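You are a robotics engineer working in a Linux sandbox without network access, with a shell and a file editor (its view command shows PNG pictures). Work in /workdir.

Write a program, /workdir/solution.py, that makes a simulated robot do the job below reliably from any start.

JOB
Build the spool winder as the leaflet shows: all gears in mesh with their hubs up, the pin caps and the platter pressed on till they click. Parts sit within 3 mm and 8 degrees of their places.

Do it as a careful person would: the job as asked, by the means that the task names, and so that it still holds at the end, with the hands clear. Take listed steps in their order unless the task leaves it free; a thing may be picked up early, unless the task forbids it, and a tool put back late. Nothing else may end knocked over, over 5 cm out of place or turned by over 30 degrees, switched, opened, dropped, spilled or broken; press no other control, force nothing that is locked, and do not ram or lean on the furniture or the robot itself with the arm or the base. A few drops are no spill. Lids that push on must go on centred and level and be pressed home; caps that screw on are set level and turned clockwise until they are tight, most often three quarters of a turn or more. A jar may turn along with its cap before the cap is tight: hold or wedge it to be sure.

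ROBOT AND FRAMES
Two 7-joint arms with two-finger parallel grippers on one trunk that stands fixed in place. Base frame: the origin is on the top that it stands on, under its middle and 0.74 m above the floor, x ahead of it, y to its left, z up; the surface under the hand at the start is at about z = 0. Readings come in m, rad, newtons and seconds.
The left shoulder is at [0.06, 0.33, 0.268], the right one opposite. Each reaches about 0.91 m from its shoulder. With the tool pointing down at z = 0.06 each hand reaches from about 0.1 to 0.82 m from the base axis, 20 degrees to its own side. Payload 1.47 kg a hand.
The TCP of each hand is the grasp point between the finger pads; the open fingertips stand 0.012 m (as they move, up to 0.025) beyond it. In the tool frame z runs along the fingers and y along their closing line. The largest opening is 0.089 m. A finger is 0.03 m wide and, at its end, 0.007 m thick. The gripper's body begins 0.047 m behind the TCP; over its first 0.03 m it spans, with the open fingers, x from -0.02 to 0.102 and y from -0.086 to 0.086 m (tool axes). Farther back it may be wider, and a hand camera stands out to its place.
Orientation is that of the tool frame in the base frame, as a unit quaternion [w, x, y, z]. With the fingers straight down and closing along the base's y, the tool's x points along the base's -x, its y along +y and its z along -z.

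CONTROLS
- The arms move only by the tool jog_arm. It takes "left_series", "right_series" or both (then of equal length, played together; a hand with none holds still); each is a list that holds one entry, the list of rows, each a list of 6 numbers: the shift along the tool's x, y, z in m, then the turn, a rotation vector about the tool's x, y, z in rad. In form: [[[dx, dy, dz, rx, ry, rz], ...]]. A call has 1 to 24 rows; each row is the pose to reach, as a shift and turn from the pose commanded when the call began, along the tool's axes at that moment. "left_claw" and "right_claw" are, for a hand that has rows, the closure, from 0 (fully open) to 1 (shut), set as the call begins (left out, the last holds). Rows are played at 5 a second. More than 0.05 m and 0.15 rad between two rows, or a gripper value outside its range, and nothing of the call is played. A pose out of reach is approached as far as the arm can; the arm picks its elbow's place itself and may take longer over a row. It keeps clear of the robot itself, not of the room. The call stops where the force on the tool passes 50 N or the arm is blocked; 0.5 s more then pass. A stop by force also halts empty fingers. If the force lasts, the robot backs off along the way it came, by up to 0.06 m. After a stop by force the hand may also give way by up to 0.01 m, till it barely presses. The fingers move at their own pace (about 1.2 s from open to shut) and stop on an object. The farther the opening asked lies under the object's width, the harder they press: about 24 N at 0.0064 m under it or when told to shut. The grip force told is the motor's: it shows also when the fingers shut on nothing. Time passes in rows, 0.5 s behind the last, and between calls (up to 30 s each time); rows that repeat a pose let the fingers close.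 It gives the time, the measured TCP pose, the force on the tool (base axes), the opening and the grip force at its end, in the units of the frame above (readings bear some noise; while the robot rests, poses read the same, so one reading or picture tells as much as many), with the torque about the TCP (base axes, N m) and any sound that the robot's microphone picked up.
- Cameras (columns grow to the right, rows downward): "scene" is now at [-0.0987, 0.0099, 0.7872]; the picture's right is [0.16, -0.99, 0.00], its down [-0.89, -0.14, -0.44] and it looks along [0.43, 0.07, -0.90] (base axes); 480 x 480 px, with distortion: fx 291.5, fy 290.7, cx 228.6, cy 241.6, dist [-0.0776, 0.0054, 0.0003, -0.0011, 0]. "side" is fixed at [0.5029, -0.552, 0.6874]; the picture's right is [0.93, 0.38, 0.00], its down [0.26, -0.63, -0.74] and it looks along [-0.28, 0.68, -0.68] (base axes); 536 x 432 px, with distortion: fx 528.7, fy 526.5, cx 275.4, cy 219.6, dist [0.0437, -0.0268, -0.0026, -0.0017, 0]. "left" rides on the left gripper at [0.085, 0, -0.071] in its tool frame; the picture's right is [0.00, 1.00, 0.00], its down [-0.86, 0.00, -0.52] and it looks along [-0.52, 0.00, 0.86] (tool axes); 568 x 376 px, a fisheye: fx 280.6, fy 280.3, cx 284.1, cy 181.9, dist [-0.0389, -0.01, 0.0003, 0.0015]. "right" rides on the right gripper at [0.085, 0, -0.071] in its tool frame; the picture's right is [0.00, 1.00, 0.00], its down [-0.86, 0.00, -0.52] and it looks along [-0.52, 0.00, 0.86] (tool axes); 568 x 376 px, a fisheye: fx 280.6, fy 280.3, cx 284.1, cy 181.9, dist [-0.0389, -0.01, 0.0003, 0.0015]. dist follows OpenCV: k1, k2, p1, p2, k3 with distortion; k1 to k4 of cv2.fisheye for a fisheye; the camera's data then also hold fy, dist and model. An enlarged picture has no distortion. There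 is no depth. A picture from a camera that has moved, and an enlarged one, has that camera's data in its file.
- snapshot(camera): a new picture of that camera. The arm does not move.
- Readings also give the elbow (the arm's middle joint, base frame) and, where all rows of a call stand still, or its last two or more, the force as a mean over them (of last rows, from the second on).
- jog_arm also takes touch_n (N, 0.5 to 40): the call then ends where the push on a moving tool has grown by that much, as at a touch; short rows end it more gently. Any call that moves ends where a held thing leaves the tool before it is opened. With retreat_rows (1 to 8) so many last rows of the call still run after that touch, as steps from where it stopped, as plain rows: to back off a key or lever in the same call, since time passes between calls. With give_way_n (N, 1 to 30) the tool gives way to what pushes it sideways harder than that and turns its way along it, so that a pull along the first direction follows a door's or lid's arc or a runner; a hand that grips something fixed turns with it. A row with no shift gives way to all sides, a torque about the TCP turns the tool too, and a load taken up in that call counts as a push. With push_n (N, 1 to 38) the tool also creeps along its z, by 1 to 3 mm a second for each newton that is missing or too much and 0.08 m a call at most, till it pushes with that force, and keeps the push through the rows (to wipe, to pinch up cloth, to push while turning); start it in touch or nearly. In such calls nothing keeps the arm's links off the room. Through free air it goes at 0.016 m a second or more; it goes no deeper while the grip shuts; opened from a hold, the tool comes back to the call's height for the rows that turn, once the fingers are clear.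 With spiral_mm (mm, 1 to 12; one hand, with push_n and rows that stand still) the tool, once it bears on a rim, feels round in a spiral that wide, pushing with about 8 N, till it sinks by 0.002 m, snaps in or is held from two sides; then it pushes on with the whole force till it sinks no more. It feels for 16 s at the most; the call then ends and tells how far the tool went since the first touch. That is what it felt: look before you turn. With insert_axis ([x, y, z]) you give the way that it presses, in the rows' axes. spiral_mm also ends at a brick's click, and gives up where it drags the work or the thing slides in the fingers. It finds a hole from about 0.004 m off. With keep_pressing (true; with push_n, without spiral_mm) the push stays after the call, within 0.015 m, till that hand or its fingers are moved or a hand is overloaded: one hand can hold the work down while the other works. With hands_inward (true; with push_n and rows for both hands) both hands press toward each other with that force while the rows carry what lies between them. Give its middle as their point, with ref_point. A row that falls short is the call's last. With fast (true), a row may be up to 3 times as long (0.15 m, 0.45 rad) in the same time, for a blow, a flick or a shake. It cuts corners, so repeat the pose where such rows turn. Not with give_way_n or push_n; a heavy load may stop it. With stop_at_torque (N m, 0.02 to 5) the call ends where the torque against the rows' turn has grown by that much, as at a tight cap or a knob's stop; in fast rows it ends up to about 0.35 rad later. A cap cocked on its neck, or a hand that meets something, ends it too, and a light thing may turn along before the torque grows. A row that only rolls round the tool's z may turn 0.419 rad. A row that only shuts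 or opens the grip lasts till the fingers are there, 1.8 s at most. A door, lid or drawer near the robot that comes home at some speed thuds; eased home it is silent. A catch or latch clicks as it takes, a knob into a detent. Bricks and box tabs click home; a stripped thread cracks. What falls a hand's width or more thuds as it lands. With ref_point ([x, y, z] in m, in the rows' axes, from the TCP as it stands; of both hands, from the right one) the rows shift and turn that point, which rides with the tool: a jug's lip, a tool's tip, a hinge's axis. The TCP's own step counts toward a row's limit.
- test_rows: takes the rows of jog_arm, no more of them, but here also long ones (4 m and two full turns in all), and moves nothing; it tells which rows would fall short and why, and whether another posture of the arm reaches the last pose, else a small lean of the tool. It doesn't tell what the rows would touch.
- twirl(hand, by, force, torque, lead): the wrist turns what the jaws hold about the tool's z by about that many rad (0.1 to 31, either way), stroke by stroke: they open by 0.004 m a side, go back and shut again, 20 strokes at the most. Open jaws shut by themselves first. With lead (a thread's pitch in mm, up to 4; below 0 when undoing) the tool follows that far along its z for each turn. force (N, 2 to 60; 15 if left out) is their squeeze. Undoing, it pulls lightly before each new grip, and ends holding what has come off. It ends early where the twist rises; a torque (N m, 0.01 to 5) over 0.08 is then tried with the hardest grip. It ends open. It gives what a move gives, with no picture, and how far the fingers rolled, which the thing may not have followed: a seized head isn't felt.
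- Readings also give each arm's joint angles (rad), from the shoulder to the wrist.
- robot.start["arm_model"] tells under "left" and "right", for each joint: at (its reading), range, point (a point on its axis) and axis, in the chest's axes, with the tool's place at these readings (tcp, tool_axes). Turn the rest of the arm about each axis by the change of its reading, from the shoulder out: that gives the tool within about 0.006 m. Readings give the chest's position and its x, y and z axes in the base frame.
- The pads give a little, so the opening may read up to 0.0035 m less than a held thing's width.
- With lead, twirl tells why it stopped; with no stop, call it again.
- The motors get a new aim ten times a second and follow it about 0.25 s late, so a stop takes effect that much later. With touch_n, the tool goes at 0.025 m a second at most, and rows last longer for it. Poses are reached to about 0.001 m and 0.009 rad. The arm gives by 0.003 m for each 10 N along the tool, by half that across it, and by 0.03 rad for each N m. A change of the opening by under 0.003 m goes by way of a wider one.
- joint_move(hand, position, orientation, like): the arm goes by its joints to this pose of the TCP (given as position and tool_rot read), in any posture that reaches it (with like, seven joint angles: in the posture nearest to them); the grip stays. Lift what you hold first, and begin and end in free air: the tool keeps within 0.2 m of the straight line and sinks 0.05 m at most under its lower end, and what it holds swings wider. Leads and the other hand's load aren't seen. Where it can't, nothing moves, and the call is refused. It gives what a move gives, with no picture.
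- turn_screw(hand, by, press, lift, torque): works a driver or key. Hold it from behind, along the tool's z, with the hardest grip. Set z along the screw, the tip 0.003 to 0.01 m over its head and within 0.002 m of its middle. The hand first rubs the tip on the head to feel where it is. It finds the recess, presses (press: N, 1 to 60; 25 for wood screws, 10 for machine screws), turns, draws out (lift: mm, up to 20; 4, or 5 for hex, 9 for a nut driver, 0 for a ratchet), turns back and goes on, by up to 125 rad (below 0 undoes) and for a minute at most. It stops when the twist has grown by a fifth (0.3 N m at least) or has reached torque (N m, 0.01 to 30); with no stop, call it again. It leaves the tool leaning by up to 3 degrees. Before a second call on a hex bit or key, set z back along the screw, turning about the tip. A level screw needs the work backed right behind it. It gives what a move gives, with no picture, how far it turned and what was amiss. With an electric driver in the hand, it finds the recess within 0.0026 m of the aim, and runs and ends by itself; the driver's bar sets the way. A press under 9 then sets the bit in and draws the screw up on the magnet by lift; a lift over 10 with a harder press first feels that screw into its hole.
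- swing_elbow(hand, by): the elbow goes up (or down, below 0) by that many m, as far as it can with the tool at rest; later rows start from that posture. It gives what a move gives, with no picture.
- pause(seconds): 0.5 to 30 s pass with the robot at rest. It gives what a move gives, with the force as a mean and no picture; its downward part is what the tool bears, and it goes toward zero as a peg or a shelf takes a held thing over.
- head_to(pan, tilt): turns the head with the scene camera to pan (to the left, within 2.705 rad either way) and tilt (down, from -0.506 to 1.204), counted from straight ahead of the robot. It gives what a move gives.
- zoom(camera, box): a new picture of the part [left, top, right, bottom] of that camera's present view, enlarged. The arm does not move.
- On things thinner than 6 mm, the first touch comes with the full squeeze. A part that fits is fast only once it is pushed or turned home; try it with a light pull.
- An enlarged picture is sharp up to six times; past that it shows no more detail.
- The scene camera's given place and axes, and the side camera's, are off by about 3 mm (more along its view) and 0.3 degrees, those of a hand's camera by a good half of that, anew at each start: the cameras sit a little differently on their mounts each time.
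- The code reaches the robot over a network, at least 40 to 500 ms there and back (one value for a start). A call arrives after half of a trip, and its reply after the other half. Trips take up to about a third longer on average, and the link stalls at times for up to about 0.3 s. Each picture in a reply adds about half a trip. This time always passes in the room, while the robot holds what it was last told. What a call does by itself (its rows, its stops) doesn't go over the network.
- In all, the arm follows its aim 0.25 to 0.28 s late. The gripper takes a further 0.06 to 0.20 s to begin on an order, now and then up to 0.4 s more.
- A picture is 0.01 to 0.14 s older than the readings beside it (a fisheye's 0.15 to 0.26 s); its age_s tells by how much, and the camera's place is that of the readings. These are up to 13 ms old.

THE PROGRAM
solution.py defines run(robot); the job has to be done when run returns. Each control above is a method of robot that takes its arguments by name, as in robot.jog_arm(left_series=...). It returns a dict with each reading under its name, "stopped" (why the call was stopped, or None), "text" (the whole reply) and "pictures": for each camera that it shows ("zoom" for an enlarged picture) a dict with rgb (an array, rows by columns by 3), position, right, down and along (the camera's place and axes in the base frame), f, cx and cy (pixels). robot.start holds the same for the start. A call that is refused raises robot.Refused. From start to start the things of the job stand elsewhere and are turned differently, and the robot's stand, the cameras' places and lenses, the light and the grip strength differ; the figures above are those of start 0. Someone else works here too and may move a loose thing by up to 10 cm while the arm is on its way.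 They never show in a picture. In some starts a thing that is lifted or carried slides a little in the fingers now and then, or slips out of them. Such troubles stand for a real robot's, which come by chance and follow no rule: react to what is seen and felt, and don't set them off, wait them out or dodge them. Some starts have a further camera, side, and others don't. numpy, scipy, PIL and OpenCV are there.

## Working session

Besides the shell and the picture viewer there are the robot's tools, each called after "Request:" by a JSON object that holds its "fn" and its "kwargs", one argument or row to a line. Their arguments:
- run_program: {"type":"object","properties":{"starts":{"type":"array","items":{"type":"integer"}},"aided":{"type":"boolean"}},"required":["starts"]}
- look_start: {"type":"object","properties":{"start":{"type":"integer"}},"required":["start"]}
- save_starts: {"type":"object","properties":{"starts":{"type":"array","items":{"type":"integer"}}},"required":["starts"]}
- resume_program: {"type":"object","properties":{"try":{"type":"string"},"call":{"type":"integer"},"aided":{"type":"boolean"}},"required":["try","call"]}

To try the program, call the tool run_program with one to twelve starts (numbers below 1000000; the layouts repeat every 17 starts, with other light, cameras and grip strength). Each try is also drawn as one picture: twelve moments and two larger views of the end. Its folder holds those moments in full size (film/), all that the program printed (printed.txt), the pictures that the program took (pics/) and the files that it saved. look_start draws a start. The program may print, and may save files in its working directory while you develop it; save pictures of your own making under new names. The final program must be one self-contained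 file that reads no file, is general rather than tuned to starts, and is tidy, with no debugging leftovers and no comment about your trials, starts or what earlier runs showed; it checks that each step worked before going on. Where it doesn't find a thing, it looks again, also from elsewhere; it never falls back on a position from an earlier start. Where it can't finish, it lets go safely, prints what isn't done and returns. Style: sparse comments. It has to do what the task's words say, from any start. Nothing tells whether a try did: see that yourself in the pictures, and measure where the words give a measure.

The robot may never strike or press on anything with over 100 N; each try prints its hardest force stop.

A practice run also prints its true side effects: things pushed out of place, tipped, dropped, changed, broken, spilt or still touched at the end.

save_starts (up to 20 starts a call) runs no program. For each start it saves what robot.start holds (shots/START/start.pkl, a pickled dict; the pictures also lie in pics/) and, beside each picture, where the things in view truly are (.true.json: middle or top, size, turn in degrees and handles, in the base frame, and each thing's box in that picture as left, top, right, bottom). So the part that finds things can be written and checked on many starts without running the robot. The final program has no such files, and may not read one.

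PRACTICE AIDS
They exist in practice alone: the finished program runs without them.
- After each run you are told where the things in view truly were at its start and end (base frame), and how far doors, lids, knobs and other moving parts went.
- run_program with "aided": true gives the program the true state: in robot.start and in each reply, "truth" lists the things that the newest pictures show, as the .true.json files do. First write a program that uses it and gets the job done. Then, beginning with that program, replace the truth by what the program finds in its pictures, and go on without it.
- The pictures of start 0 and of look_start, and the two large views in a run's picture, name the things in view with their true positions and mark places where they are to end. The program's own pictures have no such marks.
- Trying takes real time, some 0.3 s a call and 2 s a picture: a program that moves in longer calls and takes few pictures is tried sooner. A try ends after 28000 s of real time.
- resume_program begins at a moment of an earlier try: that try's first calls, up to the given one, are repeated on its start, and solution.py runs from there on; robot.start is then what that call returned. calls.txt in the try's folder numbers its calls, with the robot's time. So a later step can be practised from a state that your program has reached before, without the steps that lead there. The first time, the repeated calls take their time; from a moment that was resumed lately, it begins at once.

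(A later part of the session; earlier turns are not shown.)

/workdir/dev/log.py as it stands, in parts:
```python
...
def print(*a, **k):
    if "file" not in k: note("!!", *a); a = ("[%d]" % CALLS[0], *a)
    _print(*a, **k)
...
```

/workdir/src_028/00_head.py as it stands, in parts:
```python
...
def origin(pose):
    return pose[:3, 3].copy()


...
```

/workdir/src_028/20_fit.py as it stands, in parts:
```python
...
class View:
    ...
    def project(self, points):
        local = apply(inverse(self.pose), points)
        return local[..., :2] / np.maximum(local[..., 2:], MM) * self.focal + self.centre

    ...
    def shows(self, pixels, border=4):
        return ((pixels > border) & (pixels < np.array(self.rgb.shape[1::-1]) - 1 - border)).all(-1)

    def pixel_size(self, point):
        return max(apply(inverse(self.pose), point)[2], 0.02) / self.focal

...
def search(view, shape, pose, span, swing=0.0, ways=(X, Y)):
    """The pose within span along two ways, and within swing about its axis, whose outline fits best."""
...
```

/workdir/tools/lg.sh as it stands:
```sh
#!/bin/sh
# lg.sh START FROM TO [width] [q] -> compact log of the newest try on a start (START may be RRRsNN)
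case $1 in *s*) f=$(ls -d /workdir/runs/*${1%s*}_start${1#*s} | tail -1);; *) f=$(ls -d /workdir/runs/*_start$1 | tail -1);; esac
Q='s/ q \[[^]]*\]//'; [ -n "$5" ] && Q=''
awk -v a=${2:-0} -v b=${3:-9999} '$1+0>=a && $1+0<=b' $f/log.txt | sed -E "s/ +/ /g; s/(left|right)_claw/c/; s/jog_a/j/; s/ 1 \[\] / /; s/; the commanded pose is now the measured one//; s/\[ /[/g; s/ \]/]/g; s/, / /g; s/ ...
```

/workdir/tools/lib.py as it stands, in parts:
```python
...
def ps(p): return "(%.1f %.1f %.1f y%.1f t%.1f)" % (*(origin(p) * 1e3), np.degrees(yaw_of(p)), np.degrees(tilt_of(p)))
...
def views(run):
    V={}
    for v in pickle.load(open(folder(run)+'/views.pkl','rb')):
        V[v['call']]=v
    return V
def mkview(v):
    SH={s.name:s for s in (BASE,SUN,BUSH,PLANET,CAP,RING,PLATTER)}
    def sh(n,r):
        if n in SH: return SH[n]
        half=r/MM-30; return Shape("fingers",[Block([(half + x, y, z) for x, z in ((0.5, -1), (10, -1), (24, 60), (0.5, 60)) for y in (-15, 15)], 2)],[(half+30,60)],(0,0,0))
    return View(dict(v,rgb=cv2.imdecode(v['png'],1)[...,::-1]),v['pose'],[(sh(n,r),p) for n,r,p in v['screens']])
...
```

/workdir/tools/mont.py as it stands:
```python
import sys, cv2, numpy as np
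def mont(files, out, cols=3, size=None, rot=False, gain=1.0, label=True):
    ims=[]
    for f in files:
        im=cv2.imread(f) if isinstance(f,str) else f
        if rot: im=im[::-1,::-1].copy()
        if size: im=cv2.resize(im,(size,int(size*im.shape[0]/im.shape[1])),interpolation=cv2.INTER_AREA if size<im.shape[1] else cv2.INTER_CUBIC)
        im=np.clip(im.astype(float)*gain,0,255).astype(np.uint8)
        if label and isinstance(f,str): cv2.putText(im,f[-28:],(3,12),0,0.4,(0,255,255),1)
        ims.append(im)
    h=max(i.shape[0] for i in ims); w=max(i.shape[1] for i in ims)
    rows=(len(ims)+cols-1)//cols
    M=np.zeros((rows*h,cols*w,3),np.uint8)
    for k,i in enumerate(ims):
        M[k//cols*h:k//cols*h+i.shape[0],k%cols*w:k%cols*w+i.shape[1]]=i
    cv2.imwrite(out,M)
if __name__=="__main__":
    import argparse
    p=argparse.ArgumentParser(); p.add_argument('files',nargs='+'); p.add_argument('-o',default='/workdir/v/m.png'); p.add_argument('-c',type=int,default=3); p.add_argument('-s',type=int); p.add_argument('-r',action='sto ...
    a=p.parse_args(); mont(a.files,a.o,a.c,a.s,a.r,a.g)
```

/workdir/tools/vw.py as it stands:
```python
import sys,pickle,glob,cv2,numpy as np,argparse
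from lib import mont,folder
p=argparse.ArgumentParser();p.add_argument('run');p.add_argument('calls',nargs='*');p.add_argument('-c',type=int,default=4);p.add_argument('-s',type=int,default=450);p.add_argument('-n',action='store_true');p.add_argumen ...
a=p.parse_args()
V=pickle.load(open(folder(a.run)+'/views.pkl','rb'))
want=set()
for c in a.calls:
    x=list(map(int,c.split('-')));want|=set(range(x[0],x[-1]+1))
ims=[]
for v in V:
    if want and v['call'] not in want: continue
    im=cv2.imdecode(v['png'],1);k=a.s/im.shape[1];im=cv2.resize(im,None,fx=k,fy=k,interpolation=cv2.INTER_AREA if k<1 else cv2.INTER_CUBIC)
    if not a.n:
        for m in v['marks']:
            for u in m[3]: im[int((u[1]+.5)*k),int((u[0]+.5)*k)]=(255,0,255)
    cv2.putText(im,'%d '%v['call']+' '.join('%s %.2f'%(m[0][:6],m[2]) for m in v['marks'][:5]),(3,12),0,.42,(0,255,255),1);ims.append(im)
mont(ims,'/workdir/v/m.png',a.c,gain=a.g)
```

View /workdir/runs/028_start122/film.png

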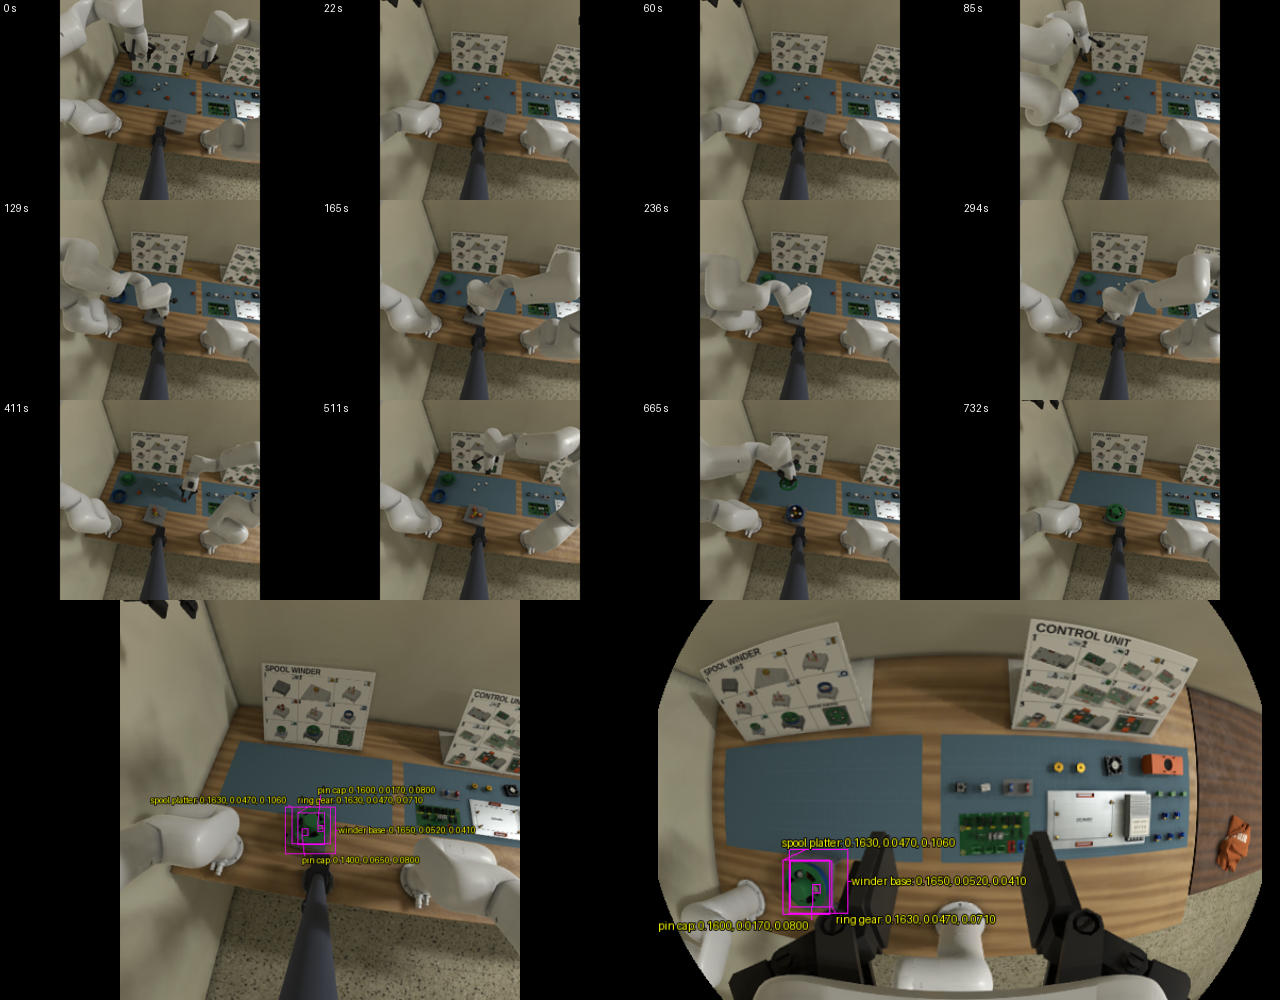

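```bash
cd /workdir; grep -l "leant on" runs/028_*/log.txt; grep -o "hardest press[^,]*" runs/028_*/log.txt | sort | uniq -c; grep -c REFUSED runs/028_*/log.txt | cut -d/ -f2- | tr '\n' ' '; grep -o "heard': '[a-z, ]*" runs/028_*/log.txt | cut -d/ -f2- | sort | uniq -c | sed "s/028_start//; s/.log.txt:heard': '/ /" | tr -s ' \n' ' '; echo; tools/lg.sh 28s122 30 165 170 | grep -v "joint \|fallen" | head -50
```

```text
028_start119/log.txt:0 028_start120/log.txt:0 028_start121/log.txt:0 028_start122/log.txt:0 028_start123/log.txt:0 028_start124/log.txt:0 028_start125/log.txt:0 028_start126/log.txt:0 028_start127/log.txt:14 028_start128/log.txt:1 028_start129/log.txt:0 028_start130/log.txt:0  4 119 snap 4 120 snap 4 121 snap 4 122 snap 1 122 thud 4 123 snap 4 124 snap 4 125 snap 1 125 thud 4 126 snap 4 127 snap 4 128 snap 4 129 snap 4 130 snap 
 32 10 == found [(plane 333 206 0) (plane 323 -16 0) (pin c 377 94 0) (pin c 432 69 0) (pin c 451 9 0) (bush 391 57 0) (bush 233 119 0) (platt 443 326 0) (ring  272 348 0
 32 10 ===== sun gear
 32 10 == approach right 8.2 (574.1 -154.2 35.1 y-100.9 t180.0) [0.33 0.3 0. 1.83 0. 1.01 2.09]
 38 32 fit sun gear (574.3 -154.2 -0.0 y5.2 t0.0) q0.12
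 38 32 fit sun gear (576.5 -154.7 0.0 y5.9 t0.0) q0.45
 38 32 fit sun gear (576.5 -154.7 0.0 y5.9 t0.0) q0.45
 39 36 j r 8 [0.01 -2.47 118.9] {c: 0.69} -> [577. -154.7 52.] F [-0.2 0.0 0.9] w 0.0277 0.0 
 40 36 fit sun gear (576.6 -154.7 0.0 y5.9 t0.0) q0.01
 40 36 fit sun gear (575.5 -153.6 0.0 y20.5 t0.0) q0.01
 40 36 fit sun gear (574.3 -151.8 -0.0 y11.2 t0.0) q0.01
 40 36 !! sun gear: the sun gear is no longer where it was
 41 38 j r 4 [0. 0. -20.] -> [576. -153.7 71.7] F [-0.2 0.0 -0.3] w 0.0277 0.0 
 42 40 j r 5 [0. 0. -98.9] -> [576.7 -153.9 172.] F [0.1 0.0 -0.5] w 0.0277 0.0 
 42 40 == survey for [sun gear]
 74 53 j l 1 [0. 0. 0.] {c: 0.0} -> [349.8 330.2 604.1] F [1.1 -0.3 0.2] w 0.0886 0.0 
 75 55 j r 1 [0. 0. 0.] {c: 1.0} -> [350. -330.3 603.9] F [0.3 -0.1 0.0] w 0.0 22.5 
 109 55 == approach right 0.3 (202.7 -88.8 250.0 y0.0 t180.0) [1.04 -0.69 -0. 2.49 0. 1.35 1.04]
 116 71 == approach right 0.2 (482.4 27.6 250.0 y-45.0 t180.0) [0.7 0.26 -0. 1.56 0. 1.32 1.49]
 118 74 == approach right 0.2 (220.0 70.0 250.0 y0.0 t180.0) [1.19 -0.16 0. 2.06 0. 1.24 1.19]
 120 76 == approach left 1.8 (440.0 270.0 250.0 y-90.0 t180.0) [0.87 -0.51 -0.85 2.19 -0.39 1.33 1.76]
 125 85 == approach left 9.5 (220.0 330.0 250.0 y0.0 t180.0) [0.89 -1.37 -0.4 2.66 -0.41 1.82 0.7]
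 127 87 == approach right 0.1 (500.0 -190.0 250.0 y0.0 t180.0) [0.31 -0.05 0. 1.95 0. 1.24 0.31]
 136 101 == approach right 0.4 (202.4 -147.6 250.0 y45.0 t180.0) [0.91 -0.89 0. 2.59 0. 1.44 0.12]
 138 109 == approach left inf (500.0 590.0 250.0 y0.0 t180.0) [-2.16 -1.86 0.39 1.67 2.07 2.71 -0.16]
 138 109 == approach left inf (220.0 590.0 250.0 y0.0 t180.0) [2.73 -0.61 -1.19 2.02 2.57 -1.4 -1.42]
 138 109 == found [(plane 333 206 0) (plane 323 -16 0) (pin c 377 94 0) (pin c 432 69 0) (pin c 451 9 0) (bush 391 57 0) (bush 233 119 0) (platt 443 326 0) (ring  272 348
 138 109 ===== sun gear
 138 109 !! sun gear: no sun gear was found
 138 109 == approach left 2.0 (137.5 -120.9 100.0 y-53.1 t180.0) [-1.4 0.03 -0. 2.18 0. 0.93 -0.47]
 142 116 fit base (145.8 -93.3 -1.6 y81.8 t0.0) q0.72
 142 116 fit base (145.8 -93.3 0.0 y81.8 t0.0) q0.72
 143 120 j l 15 [4.07 -1.95 69.95] {touch_n: 5 c: 0.66} -> [142.1 -122.8 100.5] F [-0.1 -0.6 0.0] w 0.0298 0.1 
 144 121 j l 1 [0. 0. 0.] {c: 1.0} -> [141.8 -123.1 100.7] F [-2.2 0.0 0.5] w 0.0077 28.5 
 145 128 j l 24 [-99.23 -98.76 -0.] {touch_n: 15} -> [161.8 15.6 100.7] F [0.9 -2.8 0.0] w 0.0077 27.2 
 146 129 j l 1 [0. 0. 0.] {c: 0.74} -> [162. 16.8 100.9] F [-0.9 -0.5 -0.9] w 0.0225 0.0 
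 147 131 j l 5 [0. 0. -20.] -> [161.9 15.9 120.6] F [0.0 -0.2 -0.1] w 0.0225 0.0 
 148 132 j l 3 [0. 0. -49.95] -> [162.4 16.1 169.7] F [0.3 -0.9 0.4] w 0.0225 0.1 
 148 132 == survey for [base sun gear]
```

```bash
cd /workdir && tools/lg.sh 28s122 42 230 170 | grep "fallen\|approach.*35\.\|survey" | head -30; python3 tools/vw.py 28s122 43-46 128-133 -c 5 -s 360; tools/lg.sh 28s127 355 440 190 q | grep "approach\|REFUSED\|!!"
```

```text
 42 40 == survey for [sun gear]
 136 101 fallen sun gear [620.4 -184.25 12.66] t131 q0.13 True 
 148 132 == survey for [base sun gear]
 174 132 == approach right 7.6 (627.0 -182.6 35.1 y-100.4 t180.0) [0.25 0.44 -0. 1.63 0. 1.08 2.01]
 359 474 == approach left load 16.4 (195.7 366.3 101.6 y15.4 t179.1) [-0.67 -0.71 0.54 2.75 -2.75 -1.08 2.43]
 378 498 == approach left 8.7 (275.3 603.0 44.3 y-73.3 t180.0) [0.9 -0.34 -0. 2.56 0. 0.92 2.18]
 392 519 == approach left load 8.6 (276.9 372.4 98.7 y-89.1 t179.9) [-1.08 -0.55 0.93 2.52 -2.63 -1.03 -2.09]
 396 524 joint_move REFUSED it found no way there; nothing moved [0.23 -0.46 -0.52 2.54 1.51 -0.19 0.27]
 397 524 joint_move REFUSED it found no way there; nothing moved [0.28 -0.48 -0.53 2.5 1.52 -0.17 0.36]
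 399 526 joint_move REFUSED it found no way there; nothing moved [0.59 -0.55 -0.62 2.38 1.76 -0.25 1.07]
 401 528 joint_move REFUSED it found no way there; nothing moved [0.58 -0.53 -0.62 2.4 1.83 -0.31 1.06]
 402 528 joint_move REFUSED it found no way there; nothing moved [0.59 -0.54 -0.62 2.37 1.81 -0.27 1.1]
 402 528 !! ring gear: the left arm declines the way
 402 528 == approach left load 10.2 (202.4 411.0 98.7 y30.9 t179.9) [-0.48 -0.66 0.63 2.69 -2.71 -1.05 2.42]
 417 551 == approach left 8.7 (431.2 511.8 39.5 y-73.3 t180.0) [0.46 -0.11 -0. 2.34 0. 0.91 1.74]
 431 575 == approach left load 8.5 (229.5 370.5 121.6 y90.7 t179.8) [-0.8 -0.63 0.68 2.66 -2.7 -1.05 1.09]
 436 580 joint_move REFUSED it found no way there; nothing moved [0.45 -0.48 -0.49 2.57 1.93 -0.49 -1.27]
 437 580 joint_move REFUSED it found no way there; nothing moved [0.45 -0.52 -0.46 2.53 1.87 -0.41 -1.12]
```

View /workdir/v/m.png

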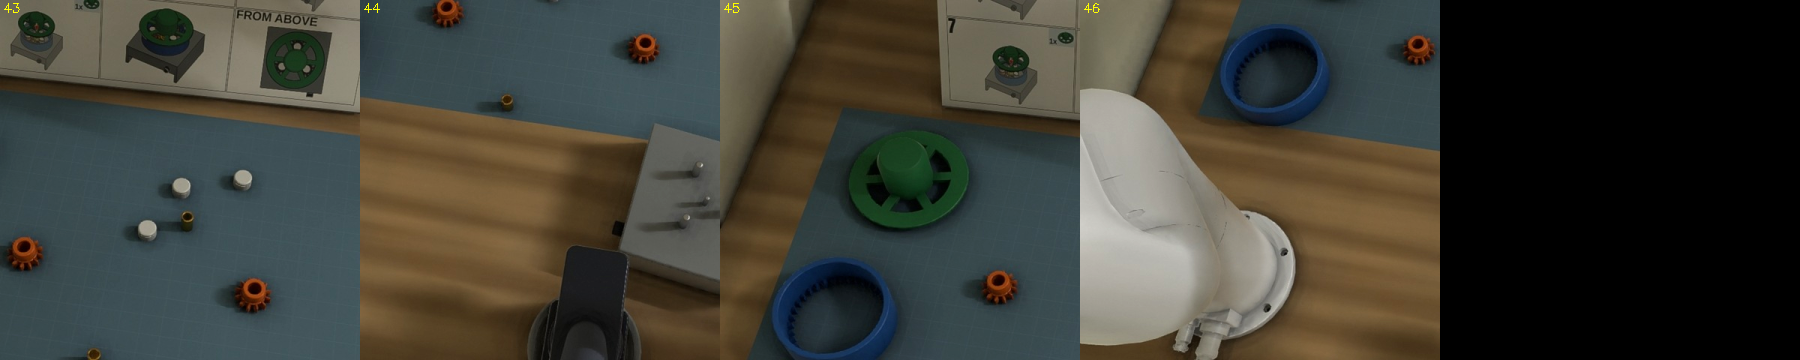

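```bash
cd /workdir/tools && python3 - <<'E'
from lib import *
V=views('28s122');P=np.array([.629,-.183,.01]);L=[]
for c,v in V.items():
    if 41<c<176:
        w=mkview(v);u=w.project(P)
        if w.shows(u): L.append(c);print(c,origin(w.pose),u,'%.2f'%(w.pixel_size(P)*1e3),[(m[0][:4],ps(m[1]),round(m[2],2)) for m in v['marks'][-3:] if m[0][0]=='s'])
open('/tmp/L','w').write(' '.join(map(str,L)))
E
cd .. && python3 tools/vw.py 28s122 $(cat /tmp/L) -c 6 -s 300
```

```text
47 [-0.1   0.01  0.79] [236.17  49.5 ] 0.84 [('sun ', '(618.2 -173.4 -0.0 y-15.5 t0.0)', np.float64(0.16))]
48 [-0.1   0.01  0.79] [259.73 232.12] 0.47 [('sun ', '(617.5 -172.9 -0.0 y-12.6 t0.0)', np.float64(0.14))]
53 [ 0.35 -0.04  0.89] [83.86 96.22] 0.79 []
56 [ 0.56 -0.24  0.24] [22.95 16.49] 1.02 [('sun ', '(238.2 132.3 -0.0 y-14.5 t0.0)', np.float64(0.05))]
59 [ 0.56 -0.24  0.24] [ 49.37 406.11] 1.08 []
67 [ 0.19 -0.72  0.65] [488.93 177.08] 0.81 [('sun ', '(621.3 -198.8 0.0 y-13.9 t0.0)', np.float64(0.12))]
80 [-0.1   0.01  0.79] [236.17  49.5 ] 0.84 [('sun ', '(619.4 -166.0 0.0 y-13.8 t0.0)', np.float64(0.16))]
81 [-0.1   0.01  0.79] [275.67 235.81] 0.47 [('sun ', '(617.9 -165.8 0.0 y-20.2 t0.0)', np.float64(0.13))]
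89 [0.39 0.33 0.71] [216.12  97.07] 0.93 []
97 [ 0.39 -0.33  0.71] [297.6   23.12] 0.69 [('sun ', '(619.5 -169.7 0.0 y10.4 t0.0)', np.float64(0.12))]
106 [ 0.19 -0.72  0.65] [488.93 177.08] 0.81 [('sun ', '(621.3 -198.8 0.0 y-14.4 t0.0)', np.float64(0.12))]
135 [ 0.58 -0.19  0.35] [270.37  32.54] 0.60 []
136 [ 0.58 -0.19  0.35] [286.62  65.36] 0.22 [('sun ', '(627.6 -184.1 18.9 y1.6 t130.9)', np.float64(0.13))]
149 [-0.1   0.01  0.79] [445.9  157.07] 2.17 []
156 [-0.1   0.01  0.79] [236.19  49.52] 0.84 [('sun ', '(619.8 -166.5 0.0 y-14.6 t0.0)', np.float64(0.15))]
157 [-0.1   0.01  0.79] [275.64 235.78] 0.47 [('sun ', '(617.8 -165.8 0.0 y-20.5 t0.0)', np.float64(0.12))]
173 [ 0.39 -0.33  0.71] [299.8  23.2] 0.69 [('sun ', '(625.9 -183.3 0.0 y13.1 t0.0)', np.float64(0.23))]
174 [ 0.39 -0.33  0.71] [303.75 295.59] 0.33 [('sun ', '(627.0 -182.6 0.0 y4.6 t0.0)', np.float64(0.44))]
```

View /workdir/v/m.png

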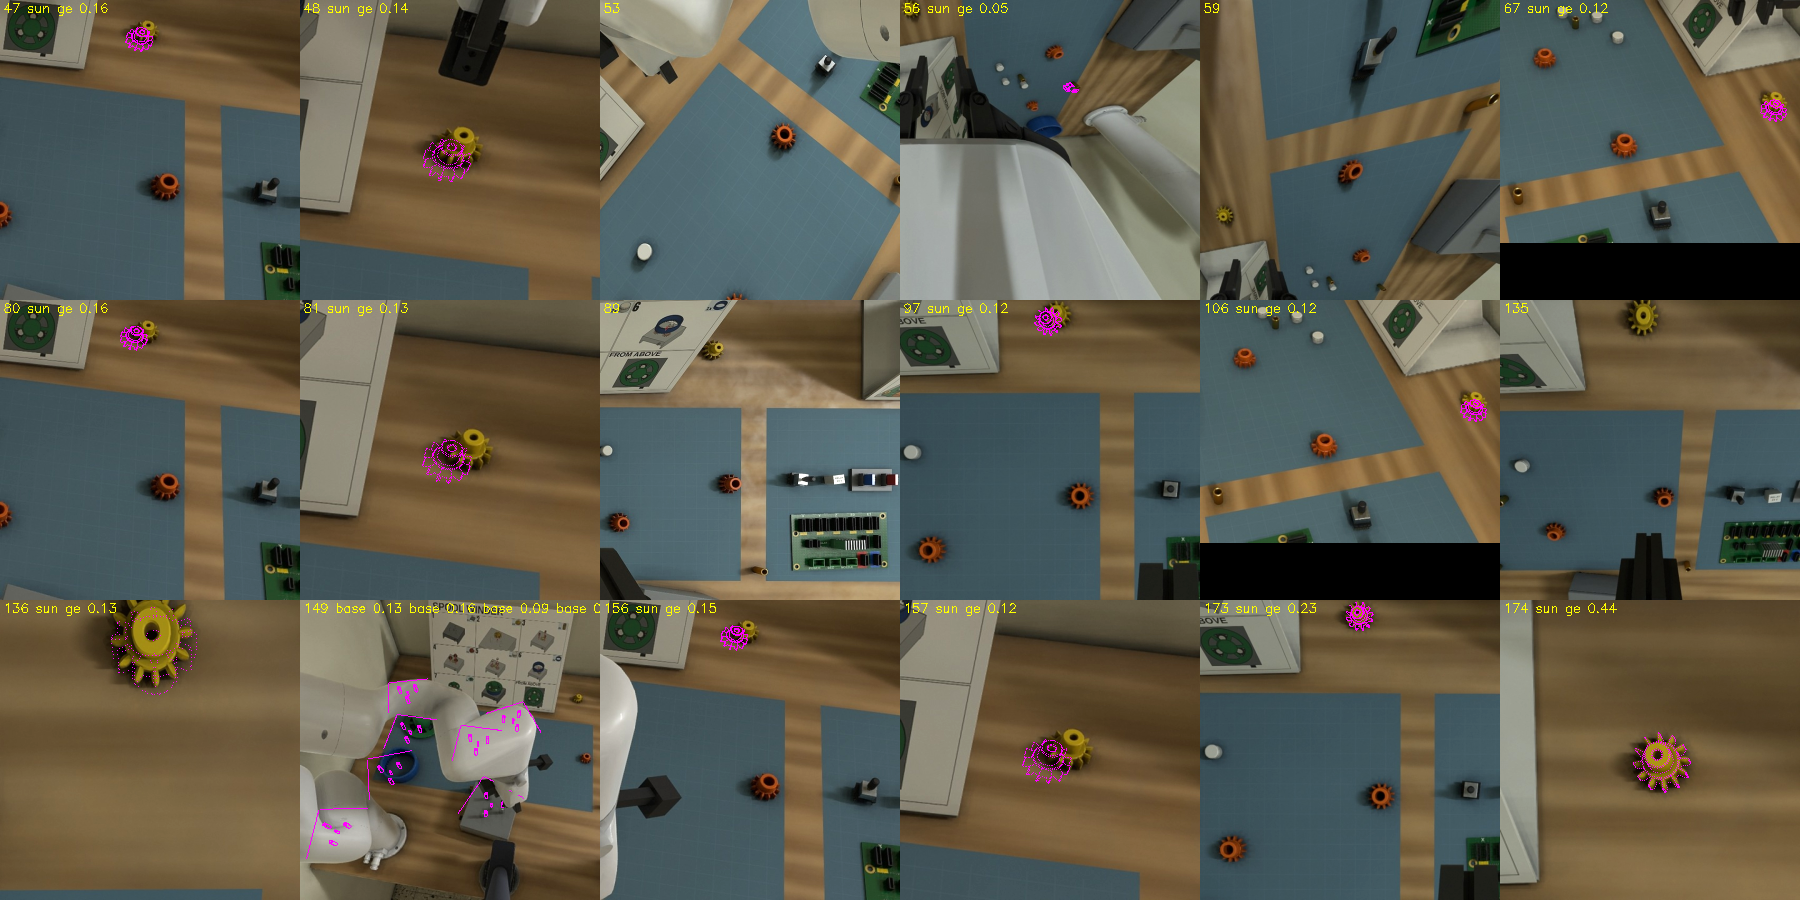

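```bash
cd /workdir/tools && python3 - <<'E'
from lib import *
import re
im=np.full((620,760,3),255,np.uint8)
def px(q): return int(40+abs(q[4])*220),int(390-q[5]*120)
ref=[];n=0
for f in sorted(glob.glob('/workdir/runs/02[2-8]_*/log.txt')):
    last={}
    for l in open(f):
        m=re.search(r'(joint|jog_a) ([lr]) .* q \[([^]]*)\]',l)
        if m:
            q=np.array(m[3].split(),float);side=m[2]
            if m[1]=='joint':
                n+=1;cv2.circle(im,px(q),1,(0,150,0),-1)
                if side in last and q[5]*last[side][5]<0: cv2.line(im,px(q),px(last[side]),(0,200,0),1)
            last[side]=q
        m=re.search(r'approach (.)',l)
        if m: ap=m[1]
        m=re.search(r'REFUSED.*\[([^]]*)\]',l)
        if m and ap in last: ref.append((np.array(m[1].split(),float),last[ap]))
for q,p in ref: cv2.circle(im,px(q),3,(0,0,255),-1);cv2.line(im,px(q),px(p),(120,120,255),1)
cv2.line(im,(40,390),(740,390),(0,0,0));cv2.line(im,(385,0),(385,620),(0,0,0))
print(n,len(ref));cv2.imwrite('/workdir/v/m.png',im)
E
```

```text
5751 121
```

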